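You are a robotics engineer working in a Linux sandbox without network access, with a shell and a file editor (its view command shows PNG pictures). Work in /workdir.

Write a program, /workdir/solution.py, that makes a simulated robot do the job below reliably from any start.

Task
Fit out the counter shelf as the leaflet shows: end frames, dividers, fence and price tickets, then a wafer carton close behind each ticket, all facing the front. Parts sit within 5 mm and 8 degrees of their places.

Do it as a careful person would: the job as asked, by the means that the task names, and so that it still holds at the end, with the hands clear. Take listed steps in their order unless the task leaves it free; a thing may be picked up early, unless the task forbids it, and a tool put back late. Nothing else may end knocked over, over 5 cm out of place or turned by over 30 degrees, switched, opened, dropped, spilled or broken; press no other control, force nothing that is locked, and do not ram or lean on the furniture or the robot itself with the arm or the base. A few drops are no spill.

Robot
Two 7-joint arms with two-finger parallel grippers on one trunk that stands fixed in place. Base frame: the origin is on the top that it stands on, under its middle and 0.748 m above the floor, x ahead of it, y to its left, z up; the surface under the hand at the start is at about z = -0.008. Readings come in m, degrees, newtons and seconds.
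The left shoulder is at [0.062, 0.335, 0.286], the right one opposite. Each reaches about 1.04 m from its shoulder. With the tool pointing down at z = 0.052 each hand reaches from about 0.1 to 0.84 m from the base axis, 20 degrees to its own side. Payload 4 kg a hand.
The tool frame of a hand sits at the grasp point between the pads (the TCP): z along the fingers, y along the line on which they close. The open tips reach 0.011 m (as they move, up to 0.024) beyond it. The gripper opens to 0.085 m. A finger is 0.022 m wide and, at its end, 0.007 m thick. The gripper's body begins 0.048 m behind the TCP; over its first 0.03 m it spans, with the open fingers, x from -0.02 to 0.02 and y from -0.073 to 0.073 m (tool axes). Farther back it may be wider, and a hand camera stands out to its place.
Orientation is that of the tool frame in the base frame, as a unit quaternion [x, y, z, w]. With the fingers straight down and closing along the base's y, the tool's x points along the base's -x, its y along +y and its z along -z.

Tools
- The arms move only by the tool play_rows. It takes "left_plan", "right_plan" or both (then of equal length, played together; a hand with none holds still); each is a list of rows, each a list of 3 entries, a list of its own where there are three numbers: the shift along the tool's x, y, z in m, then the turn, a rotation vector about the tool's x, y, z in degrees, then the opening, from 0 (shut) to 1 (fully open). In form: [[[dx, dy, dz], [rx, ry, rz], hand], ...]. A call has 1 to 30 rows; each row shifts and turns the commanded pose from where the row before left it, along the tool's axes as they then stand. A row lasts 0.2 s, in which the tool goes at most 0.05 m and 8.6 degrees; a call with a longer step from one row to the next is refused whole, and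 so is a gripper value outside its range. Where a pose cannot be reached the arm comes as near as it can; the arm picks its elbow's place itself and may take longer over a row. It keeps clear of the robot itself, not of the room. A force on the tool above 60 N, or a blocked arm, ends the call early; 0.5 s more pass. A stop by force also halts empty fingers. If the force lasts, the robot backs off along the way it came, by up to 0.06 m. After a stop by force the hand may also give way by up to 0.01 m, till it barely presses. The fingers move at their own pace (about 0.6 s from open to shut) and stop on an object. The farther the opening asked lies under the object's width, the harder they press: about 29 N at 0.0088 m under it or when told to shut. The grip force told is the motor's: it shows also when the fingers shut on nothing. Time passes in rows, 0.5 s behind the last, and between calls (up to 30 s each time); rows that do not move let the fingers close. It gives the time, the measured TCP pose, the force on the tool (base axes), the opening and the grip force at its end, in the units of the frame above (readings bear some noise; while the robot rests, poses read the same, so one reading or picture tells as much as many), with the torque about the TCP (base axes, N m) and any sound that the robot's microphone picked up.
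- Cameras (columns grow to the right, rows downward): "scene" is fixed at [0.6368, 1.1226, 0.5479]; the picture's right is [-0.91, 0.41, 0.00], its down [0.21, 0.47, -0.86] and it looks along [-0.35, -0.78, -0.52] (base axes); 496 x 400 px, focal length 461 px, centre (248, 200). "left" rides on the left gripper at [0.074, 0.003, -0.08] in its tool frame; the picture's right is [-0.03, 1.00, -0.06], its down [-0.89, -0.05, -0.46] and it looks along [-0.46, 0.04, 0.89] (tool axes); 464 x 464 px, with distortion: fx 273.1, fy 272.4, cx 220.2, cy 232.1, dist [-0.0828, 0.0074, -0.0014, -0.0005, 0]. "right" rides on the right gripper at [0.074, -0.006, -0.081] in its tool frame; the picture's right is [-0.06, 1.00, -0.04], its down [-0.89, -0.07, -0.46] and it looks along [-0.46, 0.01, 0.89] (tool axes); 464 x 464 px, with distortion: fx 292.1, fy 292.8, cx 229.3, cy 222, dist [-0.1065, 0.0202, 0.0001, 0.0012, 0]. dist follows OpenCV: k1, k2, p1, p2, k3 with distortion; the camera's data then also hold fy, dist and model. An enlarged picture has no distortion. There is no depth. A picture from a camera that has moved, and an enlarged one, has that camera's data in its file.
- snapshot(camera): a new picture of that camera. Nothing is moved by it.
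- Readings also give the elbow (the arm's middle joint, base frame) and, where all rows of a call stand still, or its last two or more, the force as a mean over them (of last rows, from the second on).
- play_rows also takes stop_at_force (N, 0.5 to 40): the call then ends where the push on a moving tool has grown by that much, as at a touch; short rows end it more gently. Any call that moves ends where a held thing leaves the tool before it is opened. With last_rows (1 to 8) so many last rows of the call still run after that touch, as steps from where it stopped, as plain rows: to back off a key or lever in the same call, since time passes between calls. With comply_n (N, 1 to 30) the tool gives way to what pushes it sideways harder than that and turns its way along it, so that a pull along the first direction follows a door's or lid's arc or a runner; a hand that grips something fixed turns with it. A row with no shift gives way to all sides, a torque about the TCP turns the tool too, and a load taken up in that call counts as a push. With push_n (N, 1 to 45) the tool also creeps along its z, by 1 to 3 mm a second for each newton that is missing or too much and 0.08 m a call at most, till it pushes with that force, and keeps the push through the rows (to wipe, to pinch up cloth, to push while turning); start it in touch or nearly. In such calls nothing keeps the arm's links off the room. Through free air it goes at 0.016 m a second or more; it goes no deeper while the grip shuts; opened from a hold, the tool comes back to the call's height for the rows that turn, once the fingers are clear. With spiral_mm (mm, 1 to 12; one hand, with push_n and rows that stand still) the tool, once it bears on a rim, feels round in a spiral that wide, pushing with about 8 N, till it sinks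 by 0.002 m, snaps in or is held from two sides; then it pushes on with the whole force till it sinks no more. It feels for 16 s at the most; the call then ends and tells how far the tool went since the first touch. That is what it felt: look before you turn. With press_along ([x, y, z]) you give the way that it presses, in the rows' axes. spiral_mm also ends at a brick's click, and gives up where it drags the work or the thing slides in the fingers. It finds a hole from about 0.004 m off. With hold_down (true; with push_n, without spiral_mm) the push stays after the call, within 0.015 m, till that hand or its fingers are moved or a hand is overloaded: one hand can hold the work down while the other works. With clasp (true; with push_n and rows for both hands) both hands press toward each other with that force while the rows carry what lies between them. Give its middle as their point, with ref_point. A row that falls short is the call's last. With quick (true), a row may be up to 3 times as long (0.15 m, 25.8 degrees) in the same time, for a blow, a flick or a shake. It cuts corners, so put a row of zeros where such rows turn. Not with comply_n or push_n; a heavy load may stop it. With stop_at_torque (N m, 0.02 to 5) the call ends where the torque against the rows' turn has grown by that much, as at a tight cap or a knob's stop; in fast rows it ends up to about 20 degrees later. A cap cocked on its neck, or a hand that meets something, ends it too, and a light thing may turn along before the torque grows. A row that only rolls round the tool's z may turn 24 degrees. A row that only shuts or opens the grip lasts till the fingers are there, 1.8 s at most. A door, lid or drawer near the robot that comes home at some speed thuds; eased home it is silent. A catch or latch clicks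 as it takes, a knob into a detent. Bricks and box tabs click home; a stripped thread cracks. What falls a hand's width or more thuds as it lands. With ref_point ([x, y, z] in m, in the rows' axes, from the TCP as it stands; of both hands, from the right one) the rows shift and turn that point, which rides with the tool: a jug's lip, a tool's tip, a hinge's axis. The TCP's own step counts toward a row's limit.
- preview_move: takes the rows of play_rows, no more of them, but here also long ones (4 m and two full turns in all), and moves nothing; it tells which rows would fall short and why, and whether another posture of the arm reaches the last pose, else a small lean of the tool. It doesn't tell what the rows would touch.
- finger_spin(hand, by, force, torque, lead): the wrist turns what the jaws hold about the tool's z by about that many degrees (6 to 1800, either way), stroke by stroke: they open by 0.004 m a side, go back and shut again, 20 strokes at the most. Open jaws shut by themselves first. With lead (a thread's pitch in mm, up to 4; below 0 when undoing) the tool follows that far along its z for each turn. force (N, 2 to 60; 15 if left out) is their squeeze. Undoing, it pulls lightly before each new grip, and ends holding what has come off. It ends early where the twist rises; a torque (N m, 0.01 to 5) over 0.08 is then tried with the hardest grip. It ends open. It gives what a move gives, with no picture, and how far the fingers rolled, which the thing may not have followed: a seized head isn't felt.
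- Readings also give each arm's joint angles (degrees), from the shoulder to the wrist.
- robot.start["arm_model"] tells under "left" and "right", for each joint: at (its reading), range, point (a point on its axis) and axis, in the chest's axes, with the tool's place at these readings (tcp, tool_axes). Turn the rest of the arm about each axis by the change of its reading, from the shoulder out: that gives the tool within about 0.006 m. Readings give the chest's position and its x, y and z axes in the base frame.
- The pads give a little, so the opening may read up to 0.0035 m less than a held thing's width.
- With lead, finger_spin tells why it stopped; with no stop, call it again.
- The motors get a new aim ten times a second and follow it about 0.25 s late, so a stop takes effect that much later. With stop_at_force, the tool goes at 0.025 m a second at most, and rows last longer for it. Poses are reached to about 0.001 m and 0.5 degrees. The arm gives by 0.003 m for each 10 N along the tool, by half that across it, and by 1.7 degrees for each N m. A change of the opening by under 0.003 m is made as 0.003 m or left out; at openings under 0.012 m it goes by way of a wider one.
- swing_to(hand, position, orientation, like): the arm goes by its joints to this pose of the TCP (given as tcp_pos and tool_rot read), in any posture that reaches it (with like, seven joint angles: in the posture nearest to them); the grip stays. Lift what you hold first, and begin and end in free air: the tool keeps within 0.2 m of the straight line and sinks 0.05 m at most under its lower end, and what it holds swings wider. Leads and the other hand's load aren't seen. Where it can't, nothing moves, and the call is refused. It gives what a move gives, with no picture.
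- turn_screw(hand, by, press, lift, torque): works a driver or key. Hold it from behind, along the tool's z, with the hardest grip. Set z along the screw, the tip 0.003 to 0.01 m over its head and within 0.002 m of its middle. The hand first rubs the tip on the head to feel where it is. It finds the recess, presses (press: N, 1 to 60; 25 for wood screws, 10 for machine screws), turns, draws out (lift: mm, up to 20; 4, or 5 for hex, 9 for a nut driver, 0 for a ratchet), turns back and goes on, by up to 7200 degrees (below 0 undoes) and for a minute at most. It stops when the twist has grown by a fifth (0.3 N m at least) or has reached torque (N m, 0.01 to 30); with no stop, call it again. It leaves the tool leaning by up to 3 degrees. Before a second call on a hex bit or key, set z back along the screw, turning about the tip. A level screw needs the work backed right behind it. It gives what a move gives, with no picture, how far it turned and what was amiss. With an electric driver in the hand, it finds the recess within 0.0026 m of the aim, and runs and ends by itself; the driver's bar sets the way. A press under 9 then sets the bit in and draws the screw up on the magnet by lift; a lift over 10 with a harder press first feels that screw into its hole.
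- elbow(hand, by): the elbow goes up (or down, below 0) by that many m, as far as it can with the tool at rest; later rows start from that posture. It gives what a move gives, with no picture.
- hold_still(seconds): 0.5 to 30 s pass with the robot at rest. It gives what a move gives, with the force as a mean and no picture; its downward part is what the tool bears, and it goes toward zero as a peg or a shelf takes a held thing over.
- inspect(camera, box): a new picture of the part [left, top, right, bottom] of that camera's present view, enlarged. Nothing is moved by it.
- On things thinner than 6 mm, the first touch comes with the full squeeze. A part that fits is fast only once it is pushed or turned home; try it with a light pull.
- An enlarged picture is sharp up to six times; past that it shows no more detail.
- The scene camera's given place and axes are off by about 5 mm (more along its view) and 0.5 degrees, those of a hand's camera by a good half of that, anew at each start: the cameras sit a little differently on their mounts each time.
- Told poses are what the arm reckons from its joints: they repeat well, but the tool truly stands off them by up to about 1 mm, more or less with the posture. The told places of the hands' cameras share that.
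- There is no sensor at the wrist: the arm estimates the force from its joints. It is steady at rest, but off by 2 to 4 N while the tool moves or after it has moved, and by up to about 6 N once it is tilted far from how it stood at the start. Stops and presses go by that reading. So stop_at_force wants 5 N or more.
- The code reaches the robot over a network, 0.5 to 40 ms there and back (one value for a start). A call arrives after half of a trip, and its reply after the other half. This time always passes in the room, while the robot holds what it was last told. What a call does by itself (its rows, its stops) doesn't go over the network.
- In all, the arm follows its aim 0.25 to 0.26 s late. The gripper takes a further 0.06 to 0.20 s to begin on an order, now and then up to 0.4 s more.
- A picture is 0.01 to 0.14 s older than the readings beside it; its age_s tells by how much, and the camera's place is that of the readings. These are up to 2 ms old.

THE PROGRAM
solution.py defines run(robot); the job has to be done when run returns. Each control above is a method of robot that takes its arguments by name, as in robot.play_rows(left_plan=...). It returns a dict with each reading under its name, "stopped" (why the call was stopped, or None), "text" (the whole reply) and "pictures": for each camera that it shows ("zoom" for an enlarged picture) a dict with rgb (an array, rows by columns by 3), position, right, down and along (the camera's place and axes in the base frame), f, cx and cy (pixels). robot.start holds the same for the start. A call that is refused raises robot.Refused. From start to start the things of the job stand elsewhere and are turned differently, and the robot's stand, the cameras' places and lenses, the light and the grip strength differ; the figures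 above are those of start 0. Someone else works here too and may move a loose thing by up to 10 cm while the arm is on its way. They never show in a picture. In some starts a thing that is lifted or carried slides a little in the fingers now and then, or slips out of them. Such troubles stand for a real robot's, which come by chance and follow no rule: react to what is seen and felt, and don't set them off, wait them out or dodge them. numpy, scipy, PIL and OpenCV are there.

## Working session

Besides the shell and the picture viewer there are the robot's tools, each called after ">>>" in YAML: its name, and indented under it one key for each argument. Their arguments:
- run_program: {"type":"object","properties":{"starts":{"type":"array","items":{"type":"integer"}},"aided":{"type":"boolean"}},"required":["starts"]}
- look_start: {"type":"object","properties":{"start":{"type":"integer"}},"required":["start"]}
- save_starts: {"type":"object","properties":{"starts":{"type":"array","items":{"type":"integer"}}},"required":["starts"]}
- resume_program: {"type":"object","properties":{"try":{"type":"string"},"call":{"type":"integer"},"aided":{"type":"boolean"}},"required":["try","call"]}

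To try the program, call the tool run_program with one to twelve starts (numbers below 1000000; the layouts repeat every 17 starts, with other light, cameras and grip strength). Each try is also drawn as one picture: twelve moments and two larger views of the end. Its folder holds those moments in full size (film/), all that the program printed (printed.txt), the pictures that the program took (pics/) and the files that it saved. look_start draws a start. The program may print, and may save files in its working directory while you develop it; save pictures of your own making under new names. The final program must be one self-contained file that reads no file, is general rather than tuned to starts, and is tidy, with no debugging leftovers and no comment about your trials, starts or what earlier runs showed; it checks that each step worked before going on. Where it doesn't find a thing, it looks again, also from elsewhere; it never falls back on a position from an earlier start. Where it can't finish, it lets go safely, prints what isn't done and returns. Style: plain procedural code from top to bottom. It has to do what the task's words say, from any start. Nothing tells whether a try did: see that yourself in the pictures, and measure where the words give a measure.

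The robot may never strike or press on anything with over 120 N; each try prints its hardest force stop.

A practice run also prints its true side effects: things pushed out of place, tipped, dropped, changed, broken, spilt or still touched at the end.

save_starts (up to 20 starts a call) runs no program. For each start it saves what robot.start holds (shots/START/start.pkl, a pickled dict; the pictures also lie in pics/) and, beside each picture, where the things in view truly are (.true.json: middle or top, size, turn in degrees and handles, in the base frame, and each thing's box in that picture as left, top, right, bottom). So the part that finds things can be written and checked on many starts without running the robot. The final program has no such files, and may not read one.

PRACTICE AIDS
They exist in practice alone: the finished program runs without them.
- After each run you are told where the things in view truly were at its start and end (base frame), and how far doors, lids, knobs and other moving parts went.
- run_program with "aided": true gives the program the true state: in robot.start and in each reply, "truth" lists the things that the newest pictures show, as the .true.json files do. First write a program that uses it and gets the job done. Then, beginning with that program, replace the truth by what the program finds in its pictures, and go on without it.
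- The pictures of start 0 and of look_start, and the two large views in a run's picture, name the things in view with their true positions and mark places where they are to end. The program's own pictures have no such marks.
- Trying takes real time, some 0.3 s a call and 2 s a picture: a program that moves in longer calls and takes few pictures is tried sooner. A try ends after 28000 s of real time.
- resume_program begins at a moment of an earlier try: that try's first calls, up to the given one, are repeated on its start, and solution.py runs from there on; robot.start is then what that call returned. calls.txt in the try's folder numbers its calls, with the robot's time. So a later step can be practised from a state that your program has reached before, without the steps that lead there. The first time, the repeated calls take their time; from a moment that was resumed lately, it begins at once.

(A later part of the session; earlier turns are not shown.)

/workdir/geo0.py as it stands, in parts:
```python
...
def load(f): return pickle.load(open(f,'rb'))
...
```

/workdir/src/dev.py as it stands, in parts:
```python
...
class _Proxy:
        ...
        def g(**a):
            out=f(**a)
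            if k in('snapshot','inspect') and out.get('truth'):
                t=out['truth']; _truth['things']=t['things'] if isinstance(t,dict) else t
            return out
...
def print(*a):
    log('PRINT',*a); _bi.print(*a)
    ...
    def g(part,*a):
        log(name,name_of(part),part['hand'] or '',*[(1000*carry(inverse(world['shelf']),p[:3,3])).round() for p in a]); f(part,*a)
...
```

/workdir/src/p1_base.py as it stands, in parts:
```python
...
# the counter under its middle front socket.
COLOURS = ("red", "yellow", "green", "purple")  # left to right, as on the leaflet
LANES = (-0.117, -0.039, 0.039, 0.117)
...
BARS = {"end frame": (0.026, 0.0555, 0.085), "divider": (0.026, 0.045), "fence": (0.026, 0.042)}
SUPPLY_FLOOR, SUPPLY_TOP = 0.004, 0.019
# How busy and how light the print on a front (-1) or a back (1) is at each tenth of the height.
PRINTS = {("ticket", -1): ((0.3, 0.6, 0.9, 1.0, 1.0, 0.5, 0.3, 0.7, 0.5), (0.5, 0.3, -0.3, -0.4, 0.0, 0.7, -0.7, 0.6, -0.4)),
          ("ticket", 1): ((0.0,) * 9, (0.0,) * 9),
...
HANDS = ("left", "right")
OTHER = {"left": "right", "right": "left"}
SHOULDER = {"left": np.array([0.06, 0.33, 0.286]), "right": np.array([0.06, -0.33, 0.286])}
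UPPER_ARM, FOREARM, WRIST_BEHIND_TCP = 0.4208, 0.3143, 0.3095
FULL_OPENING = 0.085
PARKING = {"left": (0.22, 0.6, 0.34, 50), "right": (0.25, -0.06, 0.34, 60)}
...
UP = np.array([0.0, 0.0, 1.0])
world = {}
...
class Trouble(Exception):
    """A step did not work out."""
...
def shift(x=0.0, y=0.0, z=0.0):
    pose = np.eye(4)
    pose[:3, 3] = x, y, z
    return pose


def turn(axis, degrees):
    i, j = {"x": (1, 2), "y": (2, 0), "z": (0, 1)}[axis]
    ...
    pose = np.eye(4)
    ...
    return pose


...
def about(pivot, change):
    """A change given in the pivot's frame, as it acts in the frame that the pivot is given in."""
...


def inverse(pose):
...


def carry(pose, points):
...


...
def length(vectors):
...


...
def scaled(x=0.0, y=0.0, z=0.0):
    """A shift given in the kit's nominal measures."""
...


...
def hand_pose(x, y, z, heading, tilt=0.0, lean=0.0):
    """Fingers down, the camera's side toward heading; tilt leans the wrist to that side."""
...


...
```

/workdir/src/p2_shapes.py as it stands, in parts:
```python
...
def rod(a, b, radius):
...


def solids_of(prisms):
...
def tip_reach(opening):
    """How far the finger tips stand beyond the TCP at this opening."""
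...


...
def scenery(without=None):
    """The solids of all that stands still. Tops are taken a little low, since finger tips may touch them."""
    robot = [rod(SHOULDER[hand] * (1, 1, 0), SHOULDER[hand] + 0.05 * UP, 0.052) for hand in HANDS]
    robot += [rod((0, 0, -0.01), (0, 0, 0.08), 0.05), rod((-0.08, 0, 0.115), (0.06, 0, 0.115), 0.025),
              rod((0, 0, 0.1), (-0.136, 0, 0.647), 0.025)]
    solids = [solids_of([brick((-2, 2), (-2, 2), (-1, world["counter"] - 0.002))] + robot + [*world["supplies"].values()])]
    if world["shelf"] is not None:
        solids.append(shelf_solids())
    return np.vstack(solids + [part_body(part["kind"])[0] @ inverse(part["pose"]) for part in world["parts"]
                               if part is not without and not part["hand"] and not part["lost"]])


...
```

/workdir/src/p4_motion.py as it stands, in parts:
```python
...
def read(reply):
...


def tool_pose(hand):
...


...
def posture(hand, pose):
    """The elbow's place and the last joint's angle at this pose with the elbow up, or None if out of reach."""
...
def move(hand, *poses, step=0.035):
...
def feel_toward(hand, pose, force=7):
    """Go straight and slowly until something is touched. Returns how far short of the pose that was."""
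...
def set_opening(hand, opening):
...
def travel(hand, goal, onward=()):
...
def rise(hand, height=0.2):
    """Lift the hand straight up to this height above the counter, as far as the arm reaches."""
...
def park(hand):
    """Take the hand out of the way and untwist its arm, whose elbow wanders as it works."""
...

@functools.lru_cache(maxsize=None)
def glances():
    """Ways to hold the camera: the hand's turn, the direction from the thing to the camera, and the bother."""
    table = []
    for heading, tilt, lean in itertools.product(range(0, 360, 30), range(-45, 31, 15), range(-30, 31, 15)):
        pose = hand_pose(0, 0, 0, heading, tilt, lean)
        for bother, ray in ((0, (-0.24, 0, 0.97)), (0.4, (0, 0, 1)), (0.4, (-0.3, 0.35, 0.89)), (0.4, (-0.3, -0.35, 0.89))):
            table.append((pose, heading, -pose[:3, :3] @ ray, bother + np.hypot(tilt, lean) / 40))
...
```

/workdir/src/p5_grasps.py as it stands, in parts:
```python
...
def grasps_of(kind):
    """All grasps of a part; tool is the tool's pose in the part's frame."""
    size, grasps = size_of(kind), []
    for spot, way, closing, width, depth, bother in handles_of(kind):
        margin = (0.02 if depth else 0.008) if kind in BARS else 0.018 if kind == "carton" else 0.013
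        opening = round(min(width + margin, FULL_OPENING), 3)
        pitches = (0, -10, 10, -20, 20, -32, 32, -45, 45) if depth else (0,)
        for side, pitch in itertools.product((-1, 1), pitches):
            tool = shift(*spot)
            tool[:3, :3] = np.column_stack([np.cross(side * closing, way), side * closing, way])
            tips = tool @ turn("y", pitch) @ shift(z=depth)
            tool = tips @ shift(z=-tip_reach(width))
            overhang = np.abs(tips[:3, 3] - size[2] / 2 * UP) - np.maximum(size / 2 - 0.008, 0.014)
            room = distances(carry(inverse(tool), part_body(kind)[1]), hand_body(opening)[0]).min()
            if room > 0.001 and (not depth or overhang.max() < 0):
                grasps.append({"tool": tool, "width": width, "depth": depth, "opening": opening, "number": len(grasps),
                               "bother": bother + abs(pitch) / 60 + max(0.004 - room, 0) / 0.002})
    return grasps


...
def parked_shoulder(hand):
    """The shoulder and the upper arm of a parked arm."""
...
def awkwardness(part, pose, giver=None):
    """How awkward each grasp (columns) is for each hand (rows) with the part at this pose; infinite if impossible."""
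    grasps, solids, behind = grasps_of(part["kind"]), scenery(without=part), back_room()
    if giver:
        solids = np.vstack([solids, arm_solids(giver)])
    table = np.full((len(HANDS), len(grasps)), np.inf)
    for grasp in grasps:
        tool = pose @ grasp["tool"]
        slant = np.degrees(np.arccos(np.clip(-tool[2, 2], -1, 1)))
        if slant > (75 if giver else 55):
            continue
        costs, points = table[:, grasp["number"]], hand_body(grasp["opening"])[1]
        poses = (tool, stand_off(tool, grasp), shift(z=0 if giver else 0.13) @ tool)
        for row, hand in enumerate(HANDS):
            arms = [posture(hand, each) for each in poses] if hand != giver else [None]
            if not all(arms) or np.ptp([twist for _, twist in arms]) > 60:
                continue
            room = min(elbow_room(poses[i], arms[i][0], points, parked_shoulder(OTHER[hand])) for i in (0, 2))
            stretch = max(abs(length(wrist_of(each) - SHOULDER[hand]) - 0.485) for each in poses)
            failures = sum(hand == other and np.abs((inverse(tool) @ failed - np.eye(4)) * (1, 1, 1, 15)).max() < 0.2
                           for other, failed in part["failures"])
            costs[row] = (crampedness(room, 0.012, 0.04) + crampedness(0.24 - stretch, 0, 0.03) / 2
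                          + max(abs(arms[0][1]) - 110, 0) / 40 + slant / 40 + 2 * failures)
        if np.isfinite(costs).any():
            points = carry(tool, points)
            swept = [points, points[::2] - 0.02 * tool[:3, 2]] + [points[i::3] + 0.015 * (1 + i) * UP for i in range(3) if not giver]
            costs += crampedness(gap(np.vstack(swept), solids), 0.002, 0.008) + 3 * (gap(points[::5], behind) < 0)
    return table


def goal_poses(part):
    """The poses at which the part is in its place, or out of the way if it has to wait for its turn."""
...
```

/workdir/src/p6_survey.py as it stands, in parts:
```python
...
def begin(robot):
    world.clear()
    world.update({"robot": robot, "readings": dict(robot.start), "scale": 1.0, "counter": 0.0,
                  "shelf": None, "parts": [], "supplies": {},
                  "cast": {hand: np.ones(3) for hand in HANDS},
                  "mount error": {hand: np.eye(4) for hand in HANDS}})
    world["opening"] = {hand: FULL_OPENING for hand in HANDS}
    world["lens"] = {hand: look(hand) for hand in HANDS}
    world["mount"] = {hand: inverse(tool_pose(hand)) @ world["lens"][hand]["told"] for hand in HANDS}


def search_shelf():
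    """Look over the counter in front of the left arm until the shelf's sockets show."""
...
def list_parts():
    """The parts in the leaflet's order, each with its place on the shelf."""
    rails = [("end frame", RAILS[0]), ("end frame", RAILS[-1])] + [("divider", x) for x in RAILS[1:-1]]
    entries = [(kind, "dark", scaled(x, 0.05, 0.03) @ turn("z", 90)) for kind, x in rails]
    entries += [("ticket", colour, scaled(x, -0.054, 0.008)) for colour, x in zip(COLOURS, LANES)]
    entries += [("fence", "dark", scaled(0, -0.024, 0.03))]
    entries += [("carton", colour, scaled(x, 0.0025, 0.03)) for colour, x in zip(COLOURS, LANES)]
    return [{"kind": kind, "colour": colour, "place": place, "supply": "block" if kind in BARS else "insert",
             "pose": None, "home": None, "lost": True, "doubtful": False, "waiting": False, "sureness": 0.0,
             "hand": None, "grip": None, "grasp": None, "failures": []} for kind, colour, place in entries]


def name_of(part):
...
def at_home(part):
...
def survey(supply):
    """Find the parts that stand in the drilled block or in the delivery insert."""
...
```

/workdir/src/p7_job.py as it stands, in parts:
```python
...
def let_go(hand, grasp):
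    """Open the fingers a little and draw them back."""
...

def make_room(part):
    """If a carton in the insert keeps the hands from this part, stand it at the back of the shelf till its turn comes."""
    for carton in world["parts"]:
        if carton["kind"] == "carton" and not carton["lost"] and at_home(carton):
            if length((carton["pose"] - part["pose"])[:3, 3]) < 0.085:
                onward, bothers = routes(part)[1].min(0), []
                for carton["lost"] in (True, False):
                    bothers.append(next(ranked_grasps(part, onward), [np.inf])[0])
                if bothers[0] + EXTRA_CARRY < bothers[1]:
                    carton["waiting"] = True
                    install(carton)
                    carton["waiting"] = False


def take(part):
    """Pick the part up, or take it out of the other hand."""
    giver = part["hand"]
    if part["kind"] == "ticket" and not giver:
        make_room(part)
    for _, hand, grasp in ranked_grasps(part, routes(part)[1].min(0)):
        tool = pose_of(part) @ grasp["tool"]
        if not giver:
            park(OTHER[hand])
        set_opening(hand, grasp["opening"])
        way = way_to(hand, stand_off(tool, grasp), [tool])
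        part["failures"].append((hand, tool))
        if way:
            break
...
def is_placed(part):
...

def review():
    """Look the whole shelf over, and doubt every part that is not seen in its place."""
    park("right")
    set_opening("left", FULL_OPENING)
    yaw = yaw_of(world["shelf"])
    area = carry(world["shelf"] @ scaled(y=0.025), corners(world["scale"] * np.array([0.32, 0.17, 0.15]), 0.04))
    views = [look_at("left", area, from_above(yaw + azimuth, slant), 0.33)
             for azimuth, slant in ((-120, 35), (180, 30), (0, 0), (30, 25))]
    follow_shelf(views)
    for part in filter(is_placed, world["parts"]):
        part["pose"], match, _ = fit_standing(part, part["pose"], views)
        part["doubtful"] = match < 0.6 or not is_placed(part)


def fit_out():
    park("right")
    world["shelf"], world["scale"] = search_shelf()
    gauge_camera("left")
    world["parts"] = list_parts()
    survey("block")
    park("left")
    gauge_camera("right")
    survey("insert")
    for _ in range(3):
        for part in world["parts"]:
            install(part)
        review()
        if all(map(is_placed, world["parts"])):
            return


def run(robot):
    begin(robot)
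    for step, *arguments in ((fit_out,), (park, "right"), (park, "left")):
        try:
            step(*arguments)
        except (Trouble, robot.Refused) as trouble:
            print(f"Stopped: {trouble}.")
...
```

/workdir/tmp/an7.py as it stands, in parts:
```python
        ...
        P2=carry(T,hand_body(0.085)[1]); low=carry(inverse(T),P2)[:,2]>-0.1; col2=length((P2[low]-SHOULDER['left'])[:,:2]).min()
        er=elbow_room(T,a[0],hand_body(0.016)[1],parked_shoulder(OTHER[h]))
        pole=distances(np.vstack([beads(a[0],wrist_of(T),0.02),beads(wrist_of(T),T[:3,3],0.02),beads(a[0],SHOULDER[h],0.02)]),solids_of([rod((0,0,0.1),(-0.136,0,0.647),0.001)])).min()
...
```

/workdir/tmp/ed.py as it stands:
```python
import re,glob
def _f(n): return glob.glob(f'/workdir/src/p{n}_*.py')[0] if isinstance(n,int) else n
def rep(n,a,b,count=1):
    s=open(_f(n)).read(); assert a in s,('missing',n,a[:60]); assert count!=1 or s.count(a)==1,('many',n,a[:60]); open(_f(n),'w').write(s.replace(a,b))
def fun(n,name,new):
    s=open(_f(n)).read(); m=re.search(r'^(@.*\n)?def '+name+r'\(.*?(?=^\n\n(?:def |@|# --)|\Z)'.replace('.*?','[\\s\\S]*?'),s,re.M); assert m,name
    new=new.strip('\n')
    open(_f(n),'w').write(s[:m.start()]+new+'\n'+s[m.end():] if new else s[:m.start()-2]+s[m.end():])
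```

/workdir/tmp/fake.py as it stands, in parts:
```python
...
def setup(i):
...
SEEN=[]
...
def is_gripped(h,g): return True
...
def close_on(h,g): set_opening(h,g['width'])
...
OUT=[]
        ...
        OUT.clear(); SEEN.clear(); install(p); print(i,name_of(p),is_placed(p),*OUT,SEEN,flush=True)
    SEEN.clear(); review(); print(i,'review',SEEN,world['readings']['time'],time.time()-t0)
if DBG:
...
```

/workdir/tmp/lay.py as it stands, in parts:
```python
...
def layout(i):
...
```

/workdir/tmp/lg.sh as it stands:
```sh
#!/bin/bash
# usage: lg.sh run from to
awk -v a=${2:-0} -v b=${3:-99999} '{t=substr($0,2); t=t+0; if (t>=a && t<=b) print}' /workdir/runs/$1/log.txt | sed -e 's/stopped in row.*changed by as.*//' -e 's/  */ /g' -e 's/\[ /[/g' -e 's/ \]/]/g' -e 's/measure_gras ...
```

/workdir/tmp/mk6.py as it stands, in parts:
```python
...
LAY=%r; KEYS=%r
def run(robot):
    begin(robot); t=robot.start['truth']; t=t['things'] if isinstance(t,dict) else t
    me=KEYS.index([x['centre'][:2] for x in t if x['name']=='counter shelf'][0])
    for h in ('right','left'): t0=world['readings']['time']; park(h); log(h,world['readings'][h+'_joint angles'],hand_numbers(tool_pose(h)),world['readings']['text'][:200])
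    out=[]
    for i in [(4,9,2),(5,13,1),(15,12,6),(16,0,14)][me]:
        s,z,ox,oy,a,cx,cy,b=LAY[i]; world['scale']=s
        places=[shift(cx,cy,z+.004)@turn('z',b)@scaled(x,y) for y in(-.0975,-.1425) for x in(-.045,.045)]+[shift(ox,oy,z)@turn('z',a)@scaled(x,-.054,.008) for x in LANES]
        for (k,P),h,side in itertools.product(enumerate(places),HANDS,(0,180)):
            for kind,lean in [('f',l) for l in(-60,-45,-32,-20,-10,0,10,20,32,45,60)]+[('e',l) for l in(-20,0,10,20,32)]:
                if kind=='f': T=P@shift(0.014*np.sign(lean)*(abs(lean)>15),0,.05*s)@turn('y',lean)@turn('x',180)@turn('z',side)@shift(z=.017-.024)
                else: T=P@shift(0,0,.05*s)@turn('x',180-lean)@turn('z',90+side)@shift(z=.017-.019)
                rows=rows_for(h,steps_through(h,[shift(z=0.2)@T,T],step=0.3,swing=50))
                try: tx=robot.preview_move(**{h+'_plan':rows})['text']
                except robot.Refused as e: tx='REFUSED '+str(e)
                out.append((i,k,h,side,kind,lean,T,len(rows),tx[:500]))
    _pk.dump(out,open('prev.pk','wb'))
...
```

View /workdir/tmp/a.png

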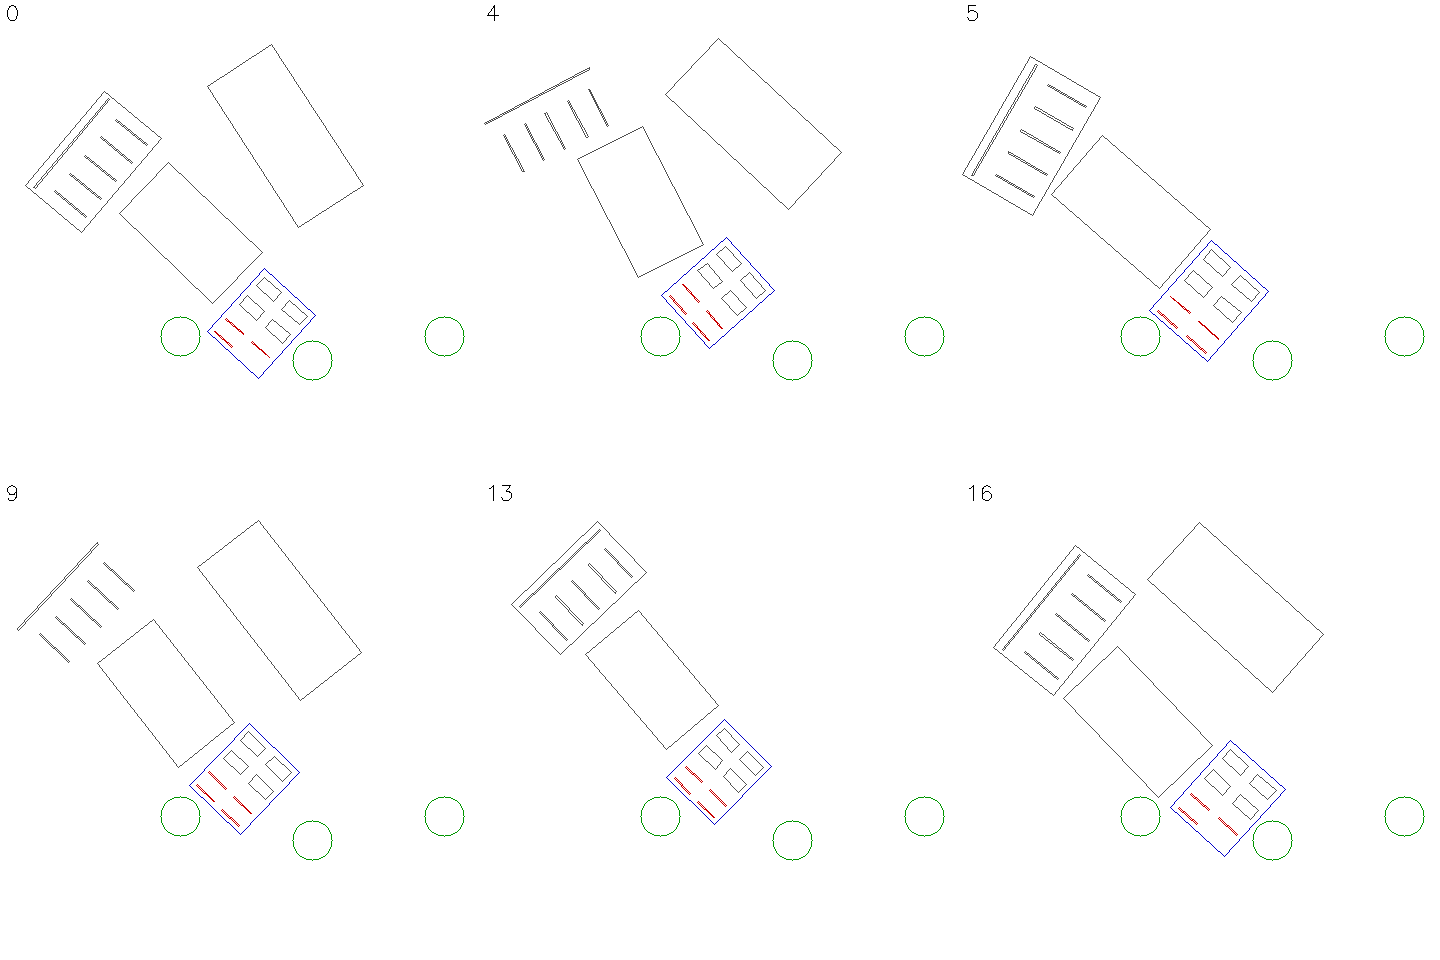

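```bash
cd /workdir; python3 tmp/an7.py | head -6
```

```text
col 40:0/0/1 45:0/0/3 49:0/0/3 54:0/0/3 59:0/1/4 64:0/2/2 69:2/6/0 74:8/2/0 79:9/0/2 84:19/1/0 89:11/2/3 94:11/3/2
col2 40:0/0/1 45:0/0/3 49:0/0/0 54:0/3/3 59:3/7/2 64:10/0/0 69:19/2/0 74:2/0/5 79:13/6/2 84:11/0/0 89:9/2/0 94:8/3/2
elbow -30:0/0/0 -24:0/0/0 -19:0/0/0 -14:0/0/0 -9:0/0/0 -4:0/0/0 0:1/0/0 5:0/0/0 10:4/0/0 15:14/1/0 20:30/1/0 25:51/1/0 30:41/1/0 35:28/0/1 40:30/4/2 45:20/6/1 50:159/51/82
pole 0:3/11/29 15:0/14/26 30:5/2/17 45:10/2/13 60:20/6/0 75:26/0/0 90:14/0/0 105:22/0/0 120:18/0/0 135:8/0/0 150:6/0/0 164:5/0/0 180:29/12/0
Lcol pockets 40:0/0/0 50:0/0/0 60:0/0/0 70:2/0/0 80:0/0/0 90:2/0/0 100:1/0/0 110:1/0/0 120:4/0/0 130:8/0/0 140:11/0/0 150:16/0/0 160:6/0/0 170:11/0/0 180:13/0/0
Lcol slots 40:0/0/1 50:0/0/2 60:0/0/4 70:0/0/2 80:3/6/1 90:2/5/3 100:2/5/2 110:1/4/2 120:0/10/6 130:0/5/3 140:0/6/6 150:0/5/2 160:0/6/3 170:0/5/3 180:0/1/3
```

```bash
cd /workdir; cp -r src /tmp/src_bak3; cat > tmp/e1.py <<'E'
exec(open('/workdir/tmp/ed.py').read())
fun(5,'parked_shoulder','''
@functools.lru_cache(maxsize=None)
def rest_of_robot(hand):
    """What this arm keeps clear of by itself: the pole, and the other arm's column, shoulder and parked upper arm."""
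    shoulder, elbow = SHOULDER[OTHER[hand]], posture(OTHER[hand], hand_pose(*PARKING[OTHER[hand]]))[0]
    return solids_of([rod(*POLE, 0.005), rod(shoulder * (1, 1, 0), shoulder + 0.05 * UP, 0.062), rod(shoulder, elbow, 0.048)])
''')
rep(5,'parked_shoulder(OTHER[hand])','rest_of_robot(hand)')
rep(2,'''robot += [rod((0, 0, -0.01), (0, 0, 0.08), 0.05), rod((-0.08, 0, 0.115), (0.06, 0, 0.115), 0.025),
              rod((0, 0, 0.1), (-0.136, 0, 0.647), 0.025)]''','''robot += [rod((0, 0, -0.01), (0, 0, 0.08), 0.05), rod((-0.08, 0, 0.115), (0.06, 0, 0.115), 0.025), rod(*POLE, 0.025)]''')
rep(1,'UPPER_ARM, FOREARM','POLE = (0, 0, 0.1), (-0.136, 0, 0.647)\nUPPER_ARM, FOREARM')
E
python3 tmp/e1.py
cat > tmp/f7.py <<'E'
__name__='x'; exec(open('/workdir/tmp/fake.py').read())
for i in map(int,sys.argv[1:]):
    SH=setup(i); world['shelf']=SH; world['parts']=list_parts(); look_round=lambda *a:[]; polish=lambda p,P,*a,**k:(P,1,1); park=rise=lambda h:0; survey('block'); survey('insert')
    for p in world['parts'][:5]: p['pose']=goal_poses(p)[0]
    s,z,O,a,c,b,T=layout(i); I=shift(*c,z+0.004)@turn('z',np.degrees(b))
    for p in world['parts'][5:9]: p['lost']=True
    t=world['parts'][5]; G=grasps_of('ticket'); lean=np.array([np.degrees(np.arctan2(-g['tool'][0,2],-g['tool'][2,2])) for g in G]); face=np.array([g['width']<0.01 for g in G])
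    S={};P={}
    for k in range(4):
        for f in (0,1): P[k,f]=awkwardness(t,SH@world['parts'][5+k]['place']@turn('z',180*f))
    sup=world['supplies']['insert']
    for d in((0,0),(0,.043),(.02,.038),(0,.09),(.03,.09)):
        M=about(I,shift(*d)); world['supplies']['insert']=carry(M,sup)
        for p in world['parts'][10:]: p['pose']=M@p['home']
        for k,(y,x) in enumerate(itertools.product((-.0975,-.1425),(-.045,.045))):
          for f in (0,1):
            pose=M@I@scaled(x,y)@turn('z',180*f); S[d,k,f,0]=S[d,k,f,1]=awkwardness(t,pose)
            if k<2:
                cn=min(world['parts'][10:],key=lambda c:length((c['pose']-pose)[:3,3])); cn['lost']=True; S[d,k,f,1]=awkwardness(t,pose); cn['lost']=False
    pickle.dump((S,P,np.array([g['bother'] for g in G]),lean,face),open(f'/workdir/tmp/tab{i}.pk','wb'))
E
time (python3 tmp/f7.py 0 1 2 3 4 5 6 7 8 & python3 tmp/f7.py 9 10 11 12 13 14 15 16; wait)
cat > tmp/an8.py <<'E'
import pickle,numpy as np,itertools
for d in ((0,0),(0,.043),(.02,.038),(0,.09),(.03,.09)):
  print(d)
  for i in (0,2,4,5,9,13,14,16):
    S,P,B,lean,face=pickle.load(open(f'/workdir/tmp/tab{i}.pk','rb'))
    def rng(A): return '/'.join('%d..%d'%(round(lean[np.isfinite(r)&face].min()),round(lean[np.isfinite(r)&face].max())) if (np.isfinite(r)&face).any() else '-' for r in A).ljust(15)
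    print('%2d'%i,*[rng(S[d,k,0,0]) for k in range(2)],'|',*[rng(S[d,k,0,1]) for k in range(4)])
E
python3 tmp/an8.py
```

```text
(0, 0)
 0 -/-             -/-             | 32..32/0..32    10..10/-20..10  32..32/10..20   10..20/-10..45 
 2 -/-             -/-             | 32..32/0..32    10..20/-32..20  -/32..32        20..20/-10..20 
 4 -/-             -/-             | -/-20..-10      32..32/-10..32  -45..-45/-      32..45/20..32  
 5 -/-             -/-             | -/20..32        20..20/-32..20  45..45/-        20..20/0..20   
 9 -/-             -/-             | -/-             20..20/-32..20  45..45/-        32..32/0..20   
13 -/-             -/-             | -45..-45/-20..-10 32..32/-20..32  -45..-45/-      32..32/10..32  
14 -/-             -/-             | -45..-32/-20..32 32..32/-32..32  -45..-45/-      32..45/10..32  
16 -/-             -/-             | 20..20/-20..20  0..10/-32..10   32..32/0..20    10..10/-10..10 
(0, 0.043)
 0 -/-             -/-             | 20..32/-32..32  0..10/-32..10   32..32/0..32    10..10/-20..10 
 2 -/-             -/-             | 20..32/-32..32  10..20/-32..20  32..32/0..32    10..20/-45..20 
 4 -/-             -/-             | -32..-32/-20..32 20..32/-32..32  45..45/-20..-10 32..32/-10..32 
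 5 -/-             -/-             | 32..32/-20..32  10..20/-32..20  -/20..32        20..20/-32..20 
 9 -/-             -/-             | -/-20..32       10..20/-32..20  45..45/32..45   20..20/-32..20 
13 -/-             -/-             | -45..-32/-20..32 20..32/-32..32  -45..45/-20..45 32..32/-20..32 
14 -/-             -/-             | -32..-32/-20..32 20..20/-32..20  -45..45/-20..45 32..32/-32..32 
16 -/-             -/-             | 10..32/-32..32  0..10/-32..10   20..20/-20..20  0..10/-45..10  
(0.02, 0.038)
 0 -/-             -/-             | 20..20/-32..20  0..10/-32..10   20..20/0..20    10..10/-20..10 
 2 -/-             -/-             | 20..32/-32..32  0..20/-32..20   32..32/-10..32  10..10/-45..20 
 4 -/-             -/-             | -/-20..32       20..20/-32..20  45..45/45..45   -/-20..20      
 5 -/-             -/-             | 32..32/-32..32  10..20/-32..20  32..32/10..32   10..20/-45..20 
 9 -/-             -/-             | 32..32/-32..32  10..20/-32..20  -/20..32        20..20/-32..20 
13 -/-             -/-             | -/-20..32       10..20/-32..20  -45..-45/32..32 20..20/-32..20 
14 -/-             -/-             | 32..32/-32..32  10..20/-32..20  -45..-45/-20..32 20..20/-45..20 
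16 -/-32..-32      -/-             | 10..20/-32..20  0..10/-32..10   20..20/-32..20  0..10/-45..10  
(0, 0.09)
 0 -/-             -/-             | 10..20/-32..32  -10..0/-32..0   20..32/-32..32  0..10/-45..10  
 2 -/-             -/-             | -20..32/-32..20 -10..32/-32..20 20..32/-32..32  10..20/-45..20 
 4 -/-             -/-             | -10..32/-10..32 10..32/-32..32  45..45/-20..45  20..32/-32..32 
 5 -/-             -/-             | -32..32/-32..20 0..32/-32..20   32..32/-20..32  10..20/-45..20 
 9 -/-             -/-             | -20..32/-20..32 0..32/-32..20   -32..45/-20..45 10..20/-32..20 
13 -/-             -/-             | -32..32/-20..32 0..32/-32..20   -32..45/-20..45 20..32/-32..32 
14 -/-             -/-             | -32..32/-32..32 -32..32/-32..32 -32..45/-20..45 20..20/-45..20 
16 -/-             -/-             | 0..32/-20..20   -10..0/-32..0   10..32/-32..32  0..10/-45..10  
(0.03, 0.09)
 0 -/-             -/-             | 0..32/-32..20   -10..-10/-32..-10 10..20/-32..20  0..0/-45..0    
 2 -/-             -/-             | -32..32/-32..20 -10..10/-32..10 20..32/-32..32  0..20/-45..20  
 4 -/-             -/-             | -20..32/-20..32 0..32/-32..32   32..32/-32..32  10..20/-45..20 
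 5 -32..-32/-32..-32 -/-             | -32..32/-32..20 -10..20/-32..20 20..32/-32..32  0..20/-45..20  
 9 -/-             -/-             | 10..32/-32..32  -10..20/-32..20 32..32/-32..32  10..20/-45..20 
13 -/-             -/-             | -20..32/-32..32 0..32/-32..20   32..32/-32..32  10..20/-45..20 
14 -/-             -/-             | -45..32/-32..32 -32..32/-32..32 32..32/-32..32  10..20/-45..20 
16 -/-             -/-             | 0..32/-32..20   -10..0/-32..0   10..20/-45..20  -10..0/-45..0  
real	1m41.108s
user	3m10.807s
sys	0m0.666s
```

```bash
cd /workdir; cat > tmp/an9.py <<'E'
import pickle,numpy as np,itertools,functools
T=[pickle.load(open(f'/workdir/tmp/tab{i}.pk','rb')) for i in range(17)]
@functools.lru_cache(None)
def route(i,d,k,f,p,free,noL):
    S,P,B,lean,face=T[i]; B=np.where(face,B,np.inf)
    tables=np.array([P[p,0]]+[P[q,g] for q in free for g in (0,1)]); rest=np.array([0]+[np.inf]*(len(tables)-1))[:,None,None]
    for _ in range(3):
        on=(tables+rest).min(0)+B; rest=np.minimum(rest,100+(tables+on).min((1,2),keepdims=True))
    A=S[d,k,f,1].copy()
    if noL: A[0]=np.inf
    return (A+B+(tables+rest).min(0)).min()
for noL in (0,1):
 for d in ((0,0),(0,.043),(0,.09),(.03,.09)):
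  out=[]
  for order in itertools.permutations(range(4)):
    C=np.array([[[route(i,d,k,f,p,tuple(sorted(order[n:])),noL) for k in range(4) for f in (0,1)] for n,p in enumerate(order)] for i in range(17)])
    ok=np.isfinite(C); out.append((round(1-ok.mean(),3),round((C[ok]//100).mean(),2),round((C[ok]%100).mean(),1),''.join(str(o+1) for o in order),np.where(~ok.all((1,2)))[0].tolist()))
  print(noL,d,*[[float(x) if not isinstance(x,(str,list)) else x for x in o] for o in sorted(out)[:2]])
E
python3 tmp/an9.py
```

```text
0 (0, 0) [0.077, 0.34, 4.9, '4312', [4, 6, 9, 11, 16]] [0.077, 0.34, 5.0, '3412', [4, 6, 9, 11, 16]]
0 (0, 0.043) [0.037, 0.21, 3.9, '3412', [4, 11, 16]] [0.037, 0.21, 3.9, '4312', [4, 11, 16]]
0 (0, 0.09) [0.017, 0.1, 2.6, '3412', [4, 16]] [0.017, 0.1, 2.6, '4312', [4, 16]]
0 (0.03, 0.09) [0.02, 0.1, 2.5, '3412', [4, 16]] [0.02, 0.1, 2.5, '4312', [4, 16]]
1 (0, 0) [0.283, 0.46, 5.0, '1423', [1, 3, 4, 5, 6, 8, 9, 10, 11, 12, 13, 14, 15, 16]] [0.283, 0.46, 5.0, '4123', [1, 3, 4, 5, 6, 8, 9, 10, 11, 12, 13, 14, 15, 16]]
1 (0, 0.043) [0.099, 0.33, 4.8, '4312', [4, 11, 16]] [0.099, 0.34, 4.9, '3412', [4, 11, 16]]
1 (0, 0.09) [0.092, 0.27, 3.6, '4213', [4, 16]] [0.092, 0.27, 4.0, '4312', [4, 11, 16]]
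1 (0.03, 0.09) [0.103, 0.3, 4.0, '3412', [4, 11, 16]] [0.103, 0.3, 4.0, '4312', [4, 11, 16]]
```

```bash
cd /workdir; tmp/lg.sh 015_start2 700 1100 | grep -v '   fit\|drift' | head -40; cat tmp/v1.py
```

```text
[702.5 v120] fit mg m 0.99 s 0.52 [0.5 -0.1 -2.9] [-0.6 0.4 0.] TRUE [-3.4 -2. -4.5] yaw 0 tilt 1/1
[711.8 v121] stop left set_down short [2.2 0.4 -4.4] F [-0.6, 0.9, -1.4] 
[711.8 v122] fit mg m 0.85 s 0.51 [-0.1 0.2 5.5] [0.2 -0.6 0.] TRUE [-3.7 -3.7 -9.] yaw 0 tilt 0/0
[718.4 v123] fit mg m 0.95 s 0.52 [0.6 -0.3 -3.3] [-0.6 0.7 -0.2] TRUE [-4.2 -3.1 -6.4] yaw 0 tilt 0/0
[727.8 v124] stop left set_down short [3.7 -1.3 -5.9] F [0.2, 3.0, 0.1] 
[727.8 v125] fit mg m 0.87 s 0.51 [-0.2 -0. 3.9] [0.1 -0.6 0.] TRUE [-3.5 -3.6 -9.] yaw 0 tilt 1/1
[734.5 v126] fit mg m 0.96 s 0.52 [0.3 -0.4 -3.6] [-0.3 0.7 -0.1] TRUE [-3.4 -3.1 -6.1] yaw 0 tilt 1/0
[743.0 v127] stop left set_down short [3.7 -0.8 -23.5] F [-0.7, 3.4, -1.6] 
[743.0 v128] fit mg m 0.87 s 0.53 [-0.8 -0.1 1.8] [-0.1 -0.6 -0.2] TRUE [-3.4 -2.4 -7.5] yaw 0 tilt 0/1
[748.8 v129] fit mg m 0.99 s 0.52 [0. -0.4 -3.5] [-0.1 0.6 -0.1] TRUE [-3.2 -2. -3.5] yaw 0 tilt 1/0
[758.4 v130] stop left set_down short [3.2 -1.1 -3.7] F [-1.6, 2.8, -0.5] 
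[758.4 v131] fit mg m 0.86 s 0.52 [-0.2 -0.1 3.2] [0.3 -0.5 0.1] TRUE [-3.3 -2.3 -7.1] yaw 0 tilt 1/1
[765.7 v132] fit mg m 0.99 s 0.51 [0.1 -0.5 -3.2] [-0.3 0.5 0.1] TRUE [-3. -1.4 -3.6] yaw 0 tilt 1/0
[774.2 v133] stop left set_down short [2.9 -1. -20.6] F [1.0, 2.0, -1.2] 
[774.2 v134] fit mg m 0.88 s 0.56 [-0.9 -0.5 1.] [-0.1 -0.3 0.] TRUE [-2.2 -1. -3.8] yaw 0 tilt 1/0
[780.2 v135] fit mg m 0.99 s 0.50 [0.7 -0.2 -0.6] [0. 0.6 -0.1] TRUE [-2.3 -1. -2.9] yaw 0 tilt 1/1
[780.2 v135] PRINT The red carton: it does not go in.
[780.2 v135] set_down red carton left [-111. 2. 28.]
[795.5 v136] fit mg m 0.99 s 0.50 [0. -0.2 -0.4] [0. -0. 0.1] TRUE [-2. -0.7 -2.3] yaw 0 tilt 1/1
[804.1 v137] stop left set_down short [1. -2.5 -19.8] F [-0.9, 1.8, -1.0] 
[804.1 v138] fit mg m 0.95 s 0.56 [-0.8 -0.5 -1.1] [-0.5 -0.1 0.2] TRUE [-0.6 -0.1 0.1] yaw 0 tilt 1/0
[810.3 v139] fit mg m 1.00 s 0.48 [0.7 0. 1.7] [0.5 0.5 -0.3] TRUE [-2.2 0.1 -1.7] yaw 0 tilt 1/0
[819.0 v140] stop left set_down short [2. -2.4 -19.3] F [-0.4, 1.2, -2.9] 
[819.0 v141] fit mg m 0.95 s 0.56 [-0.5 -0.6 -1.6] [-0.3 -0.2 -0.1] TRUE [-0.9 0.2 0.2] yaw 0 tilt 1/0
[825.2 v142] fit mg m 0.99 s 0.48 [0.7 0.7 2.6] [0.2 0.4 0.1] TRUE [-2. -0.5 -2.7] yaw 0 tilt 1/0
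[834.9 v143] stop left set_down short [2.3 -1.4 -2.5] F [-0.1, 0.1, -1.4] 
[834.9 v144] fit mg m 0.95 s 0.54 [-1.1 -0.3 -2.] [-0.3 -0.3 0.2] TRUE [-1.5 0.2 -0.7] yaw 0 tilt 1/0
[839.3 v146] fit fs:set_down m 0.93 s 0.92 [-1. -0.9 -1.4] [-0.3 0.1 0.1] TRUE [-0.3 1. 1.2] yaw 0 tilt 0/0
[839.3 v146] take yellow carton 
[857.0 v147] fit take m 1.00 s 1.00 [-0. 3.4 -0.1] [-0.1 0.1 -0.] TRUE [0.2 0.6 -1.4] yaw 0 tilt 0/0
[864.4 v147] took left [-132. 0. -0.] depth 0.028 w 0.0263/0.0284 8.0
[864.4 v147] set_down yellow carton left [-37. 2. 28.]
[882.4 v148] fit mg m 0.99 s 0.60 [0.8 -0.8 -6.2] [-0.5 0.1 -0.2] TRUE [0.4 3.3 0.8] yaw 0 tilt 0/1
[888.7 v150] fit mg m 0.99 s 0.55 [-0.6 -0.2 -1.5] [-0. 0. -0.] TRUE [0.9 4. 2.4] yaw 0 tilt 1/0
[893.1 v152] fit fs:set_down m 0.99 s 0.93 [0.7 0.5 -0.2] [-0.4 -0.1 0.9] TRUE [-0.8 1.6 0.] yaw -1 tilt 0/0
[893.1 v152] take green carton 
[906.4 v153] fit take m 1.00 s 1.00 [-0.2 -4.7 -0.2] [0.3 -0.1 0.1] TRUE [-0.2 -0.5 -0.6] yaw 0 tilt 0/1
[913.7 v153] took left [48. -0. -1.] depth 0.028 w 0.0263/0.0284 7.6
[913.7 v153] set_down green carton left [37. 2. 28.]
[925.5 v154] fit mg m 0.96 s 0.79 [0.3 -1.8 2.5] [-1.1 0.2 -0.3] TRUE [-0.9 -0.8 -2.2] yaw 0 tilt 1/1
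exec(open('/workdir/off.py').read())
ims=[]
run=sys.argv[1]
for n in sys.argv[3:]:
    v=ldv(run,int(n)); im=v['rgb'][:,:,::-1].copy(); cv2.putText(im,n,(4,14),0,0.5,(0,255,255),1); ims.append(im)
mont(ims,int(sys.argv[2]))
```

```bash
cd /workdir; tmp/lg.sh 015_start2 925 1100 | grep 'fit take'; python3 tmp/v1.py 015_start2 3 147 153 159 20 21 22
```

```text
[959.6 v161] fit take m 0.98 s 0.87 [1.6 4.7 -1.1] [0.4 -0. 0.2] TRUE [-2.1 0.4 0.9] yaw 0 tilt 0/0
```

View /workdir/tmp/a.png

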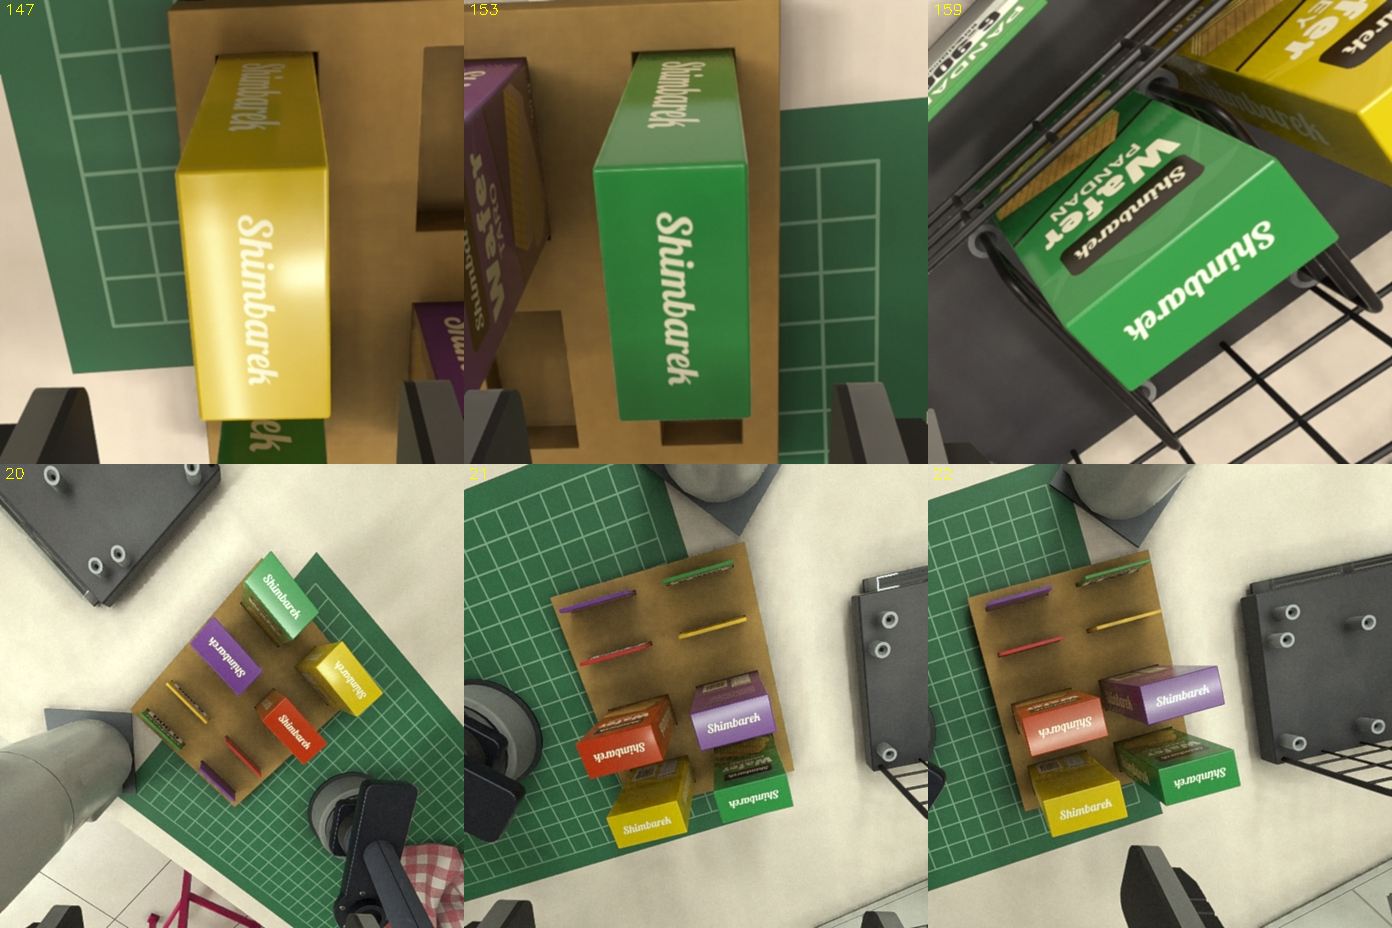

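```bash
cd /workdir; cat > tmp/e2.py <<'E'
exec(open('/workdir/tmp/ed.py').read())
fun(7,'make_room','')
rep(7,'''    if part["kind"] == "ticket" and not giver:
        make_room(part)
''','')
rep(5,'(0, -10, 10, -20, 20, -32, 32, -45, 45)','(0, -10, 10, -20, 20, -28, 28, -36, 36, -45, 45)')
rep(6,'''    entries += [("ticket", colour, scaled(x, -0.054, 0.008)) for colour, x in zip(COLOURS, LANES)]
''','''    entries += [("ticket", COLOURS[lane], scaled(LANES[lane], -0.054, 0.008)) for lane in (3, 2, 0, 1)]
''')
rep(6,'''"""The parts in the leaflet's order, each with its place on the shelf."""''','''"""The parts, each with its place on the shelf. The pocket that both hands reach best is filled last."""''')
rep(1,'''COLOURS = (''','''STEPS = ("end frame", "divider", "ticket", "fence", "carton")
COLOURS = (''')
rep(1,'''SUPPLY_FLOOR, SUPPLY_TOP = 0.004, 0.019
''','''SUPPLY_FLOOR, SUPPLY_TOP = 0.004, 0.019
CARTON_ROWS_APART, WEB_WIDTH = 0.06, 0.028  # in the delivery insert
''')
rep(6,'''"shelf": None, "parts": [], "supplies": {},''','''"shelf": None, "parts": [], "supplies": {}, "insert drawn out": 0.0,''')
rep(7,'''def review():''','''def attempt(step, *arguments, times=1):
    """Try a step until it works, so many times at most."""
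    for _ in range(times):
        try:
            step(*arguments)
            return
        except (Trouble, world["robot"].Refused) as trouble:
            print(f"Held up: {trouble}.")


def carton_rows():
    """The direction along the insert that leads away from its tickets, and its cartons in that order."""
    cartons = [part for part in world["parts"] if part["kind"] == "carton" and part["home"] is not None]
    if len(cartons) < 2:
        raise Trouble("the delivery insert cannot be made out")
    home = cartons[0]["home"]
    along = home[:3, 1] * np.sign(home[:3, 1] @ world["shelf"][:3, 1])
    return along, sorted(cartons, key=lambda part: part["home"][:3, 3] @ along)


def slide_insert(drawn_out):
    """Pinch the web between the two emptied carton slots and slide the insert till it is drawn out this far."""
    along, cartons = carton_rows()
    a, b = (part["home"][:3, 3] for part in cartons[-2:])
    across = (b - a) * np.sign(np.cross(b - a, along)[2])
    web = shift(*(a + b)[:2] / 2, world["counter"]) @ turn("z", np.degrees(np.arctan2(across[1], across[0])))
    web = web @ scaled(y=-CARTON_ROWS_APART, z=SUPPLY_TOP)
    grasp = {"width": world["scale"] * WEB_WIDTH, "opening": 0.046, "depth": 0.009}
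    tool = web @ hand_pose(0, 0, -grasp["depth"], -90, 14) @ shift(z=-tip_reach(grasp["width"]))
    slide = shift(*(drawn_out - world["insert drawn out"]) * web[:3, 1])

    park("left")
    rise("right")
    set_opening("right", grasp["opening"])
    travel("right", shift(z=0.03) @ tool, [tool, slide @ tool])
    for probe in (0, 0.004, -0.004, 0.008, -0.008):
        aim = shift(*probe * web[:3, 1]) @ tool
        move("right", shift(z=0.02) @ aim, step=0.01)
        if feel_toward("right", aim) < 0.004:
            close_on("right", grasp)
            break
    gripped_at = tool_pose("right")
    if is_gripped("right", grasp):
        feel_toward("right", slide @ gripped_at, force=15)
    change = tool_pose("right") @ inverse(gripped_at)
    world["insert drawn out"] += (tool_pose("right") - gripped_at)[:3, 3] @ web[:3, 1]
    world["supplies"]["insert"] = carry(change, world["supplies"]["insert"])
    for part in world["parts"]:
        if part["supply"] == "insert" and part["home"] is not None:
            part.update(pose=change @ part["pose"] if at_home(part) else part["pose"], home=change @ part["home"])
    let_go("right", grasp)
    if abs(drawn_out - world["insert drawn out"]) > 0.015:
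        raise Trouble("the delivery insert did not slide")


def uncover_tickets():
    """Make room for the hands at the tickets, which stand between a row of cartons and the left arm's column.

    That row waits at the back of the shelf for its turn, and the insert is drawn away from the column.
    """
    for carton in filter(at_home, carton_rows()[1][:-2]):
        carton["waiting"] = True
        install(carton)
        carton["waiting"] = False
    slide_insert(0.09)


def review():''')
fun(7,'fit_out','''
def fit_out():
    park("right")
    world["shelf"], world["scale"] = search_shelf()
    gauge_camera("left")
    world["parts"] = list_parts()
    survey("block")
    park("left")
    gauge_camera("right")
    survey("insert")
    for _ in range(3):
        for kind in STEPS:
            parts = [part for part in world["parts"] if part["kind"] == kind]
            if kind == "ticket" and any(map(at_home, parts)):
                attempt(uncover_tickets, times=3)
            for part in parts:
                install(part)
            if world["insert drawn out"] > 0.015:
                attempt(slide_insert, 0, times=3)
        attempt(review)
        if all(map(is_placed, world["parts"])):
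            return
''')
fun(7,'run','''
def run(robot):
    begin(robot)
    attempt(fit_out)
    for hand in reversed(HANDS):
        attempt(park, hand)
    undone = [name_of(part) for part in world["parts"] or list_parts() if not is_placed(part)]
    print("Not done: " + ", ".join(undone) + "." if undone else "The shelf is fitted out.")
''')
E
python3 tmp/e2.py
cat > tmp/f3.py <<'E'
__name__='x'; exec(open('/workdir/tmp/fake.py').read())
def install(p):
    OUT.clear(); SEEN.clear()
    try:
        for k in range(6):
            if not is_placed(p): (pass_on if p['hand'] else take)(p)
    except Trouble as e:
        OUT.append('!!'+str(e)); p.update(hand=None,pose=goal_poses(p)[0])
    line.append(p['kind'][0]+':'+' '.join(OUT)+('*%d'%len(p['failures']) if p['failures'] else ''))
gauge_camera=lambda h:0
for i in map(int,sys.argv[1:]):
    t0=time.time(); SH=setup(i); search_shelf=lambda:(SH,world['scale']); line=[]; fit_out()
    print(i,' | '.join(line).replace('(0,0)','').replace('(0)',''),round(world['readings']['time']),round(time.time()-t0),flush=True)
E
(timeout 560 python3 tmp/f3.py 4 1 9 0 > tmp/o1.txt 2>&1 & timeout 560 python3 tmp/f3.py 5 16 10 13 > tmp/o2.txt 2>&1; wait); cat tmp/o1.txt tmp/o2.txt
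```

```text
4 e:L>-156 | e:L(10)>156 | d:L>-78 | d:L>0 | d:L>78 | c:WR(-10)>117 | c:WL(20)>-117 | t:L(20)>117 | t:L(36)>39 | t:L(20)>-117 | t:L(20)>-39 | f:L>0 | c:L>-117 | c:L>-39 | c:L>39 | c:L>117 709 79
1 e:L>-156 | e:L>156 | d:L>-78 | d:L(-10)>0 | d:L>78 | c:WL>-117 | c:WR>117 | t:R>117 | t:L(20)>39 | t:L(20)>-117 | t:L>-39 | f:L>0 | c:!!the left hand has no clear way*1 | c:L>-39 | c:L>39 | c:L>117 687 79
9 e:L>-156 | e:L>156 | d:L>-78 | d:L>0 | d:L>78 | c:WR>117 | c:WR(-20)>39 | t:L(20)>117 | t:L(20)>39 | t:L(36)>-39 L>-117 | t:L>-39 | f:L>0 | c:L>-117 | c:L>-39 | c:L>39 | c:L(10)>117 714 85
0 e:L>-156 | e:L>156 | d:L>-78 | d:L>0 | d:L>78 | c:WR>117 | c:WR>39 | t:R>117 | t:R(10)>39 | t:L(-10)>-117 | t:L(20)>-39 | f:L>0 | c:L>-117 | c:L>-39 | c:L>39 | c:R>117 683 97
5 e:L>-156 | e:L>156 | d:L>-78 | d:L(-10)>0 | d:L>78 | c:WR>117 | c:WL>-117 | t:R>117 | t:R(-20)>39 | t:L>-117 | t:L(10)>-39 | f:L>0 | c:L>-117 | c:L>-39 | c:L>39 | c:L>117 691 80
16 e:L>-156 | e:L(10)>156 | d:L>-78 | d:L>0 | d:L(10)>78 | c:WR>117 | c:WL(10)>-117 | t:L(10)>-39 L(36)>117 | t:L>-117 L(20)>39 | t:L(20)>-117 | t:L>-39 | f:L(10)>0 | c:L>-117 | c:L>-39 | c:L(10)>39 | c:L(28)>117 742 84
10 e:L>-156 | e:L>156 | d:L>-78 | d:L>0 | d:L>78 | c:WR>117 | c:WR(-10)>39 | t:R>117 | t:R(-10)>39 | t:L(10)>-117 | t:R(-20)>-39 | f:L>0 | c:L>-117 | c:L>-39 | c:L>39 | c:L>117 655 92
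13 e:L>-156 | e:L>156 | d:L>-78 | d:L>0 | d:L>78 | c:WR(-20)>39 | c:WR(-10)>117 | t:R(-10)>117 | t:R(-20)>39 | t:L(-10)>-117 | t:L(20)>-39 | f:L>0 | c:L>-117 | c:L>-39 | c:L>39 | c:L>117 660 99
```

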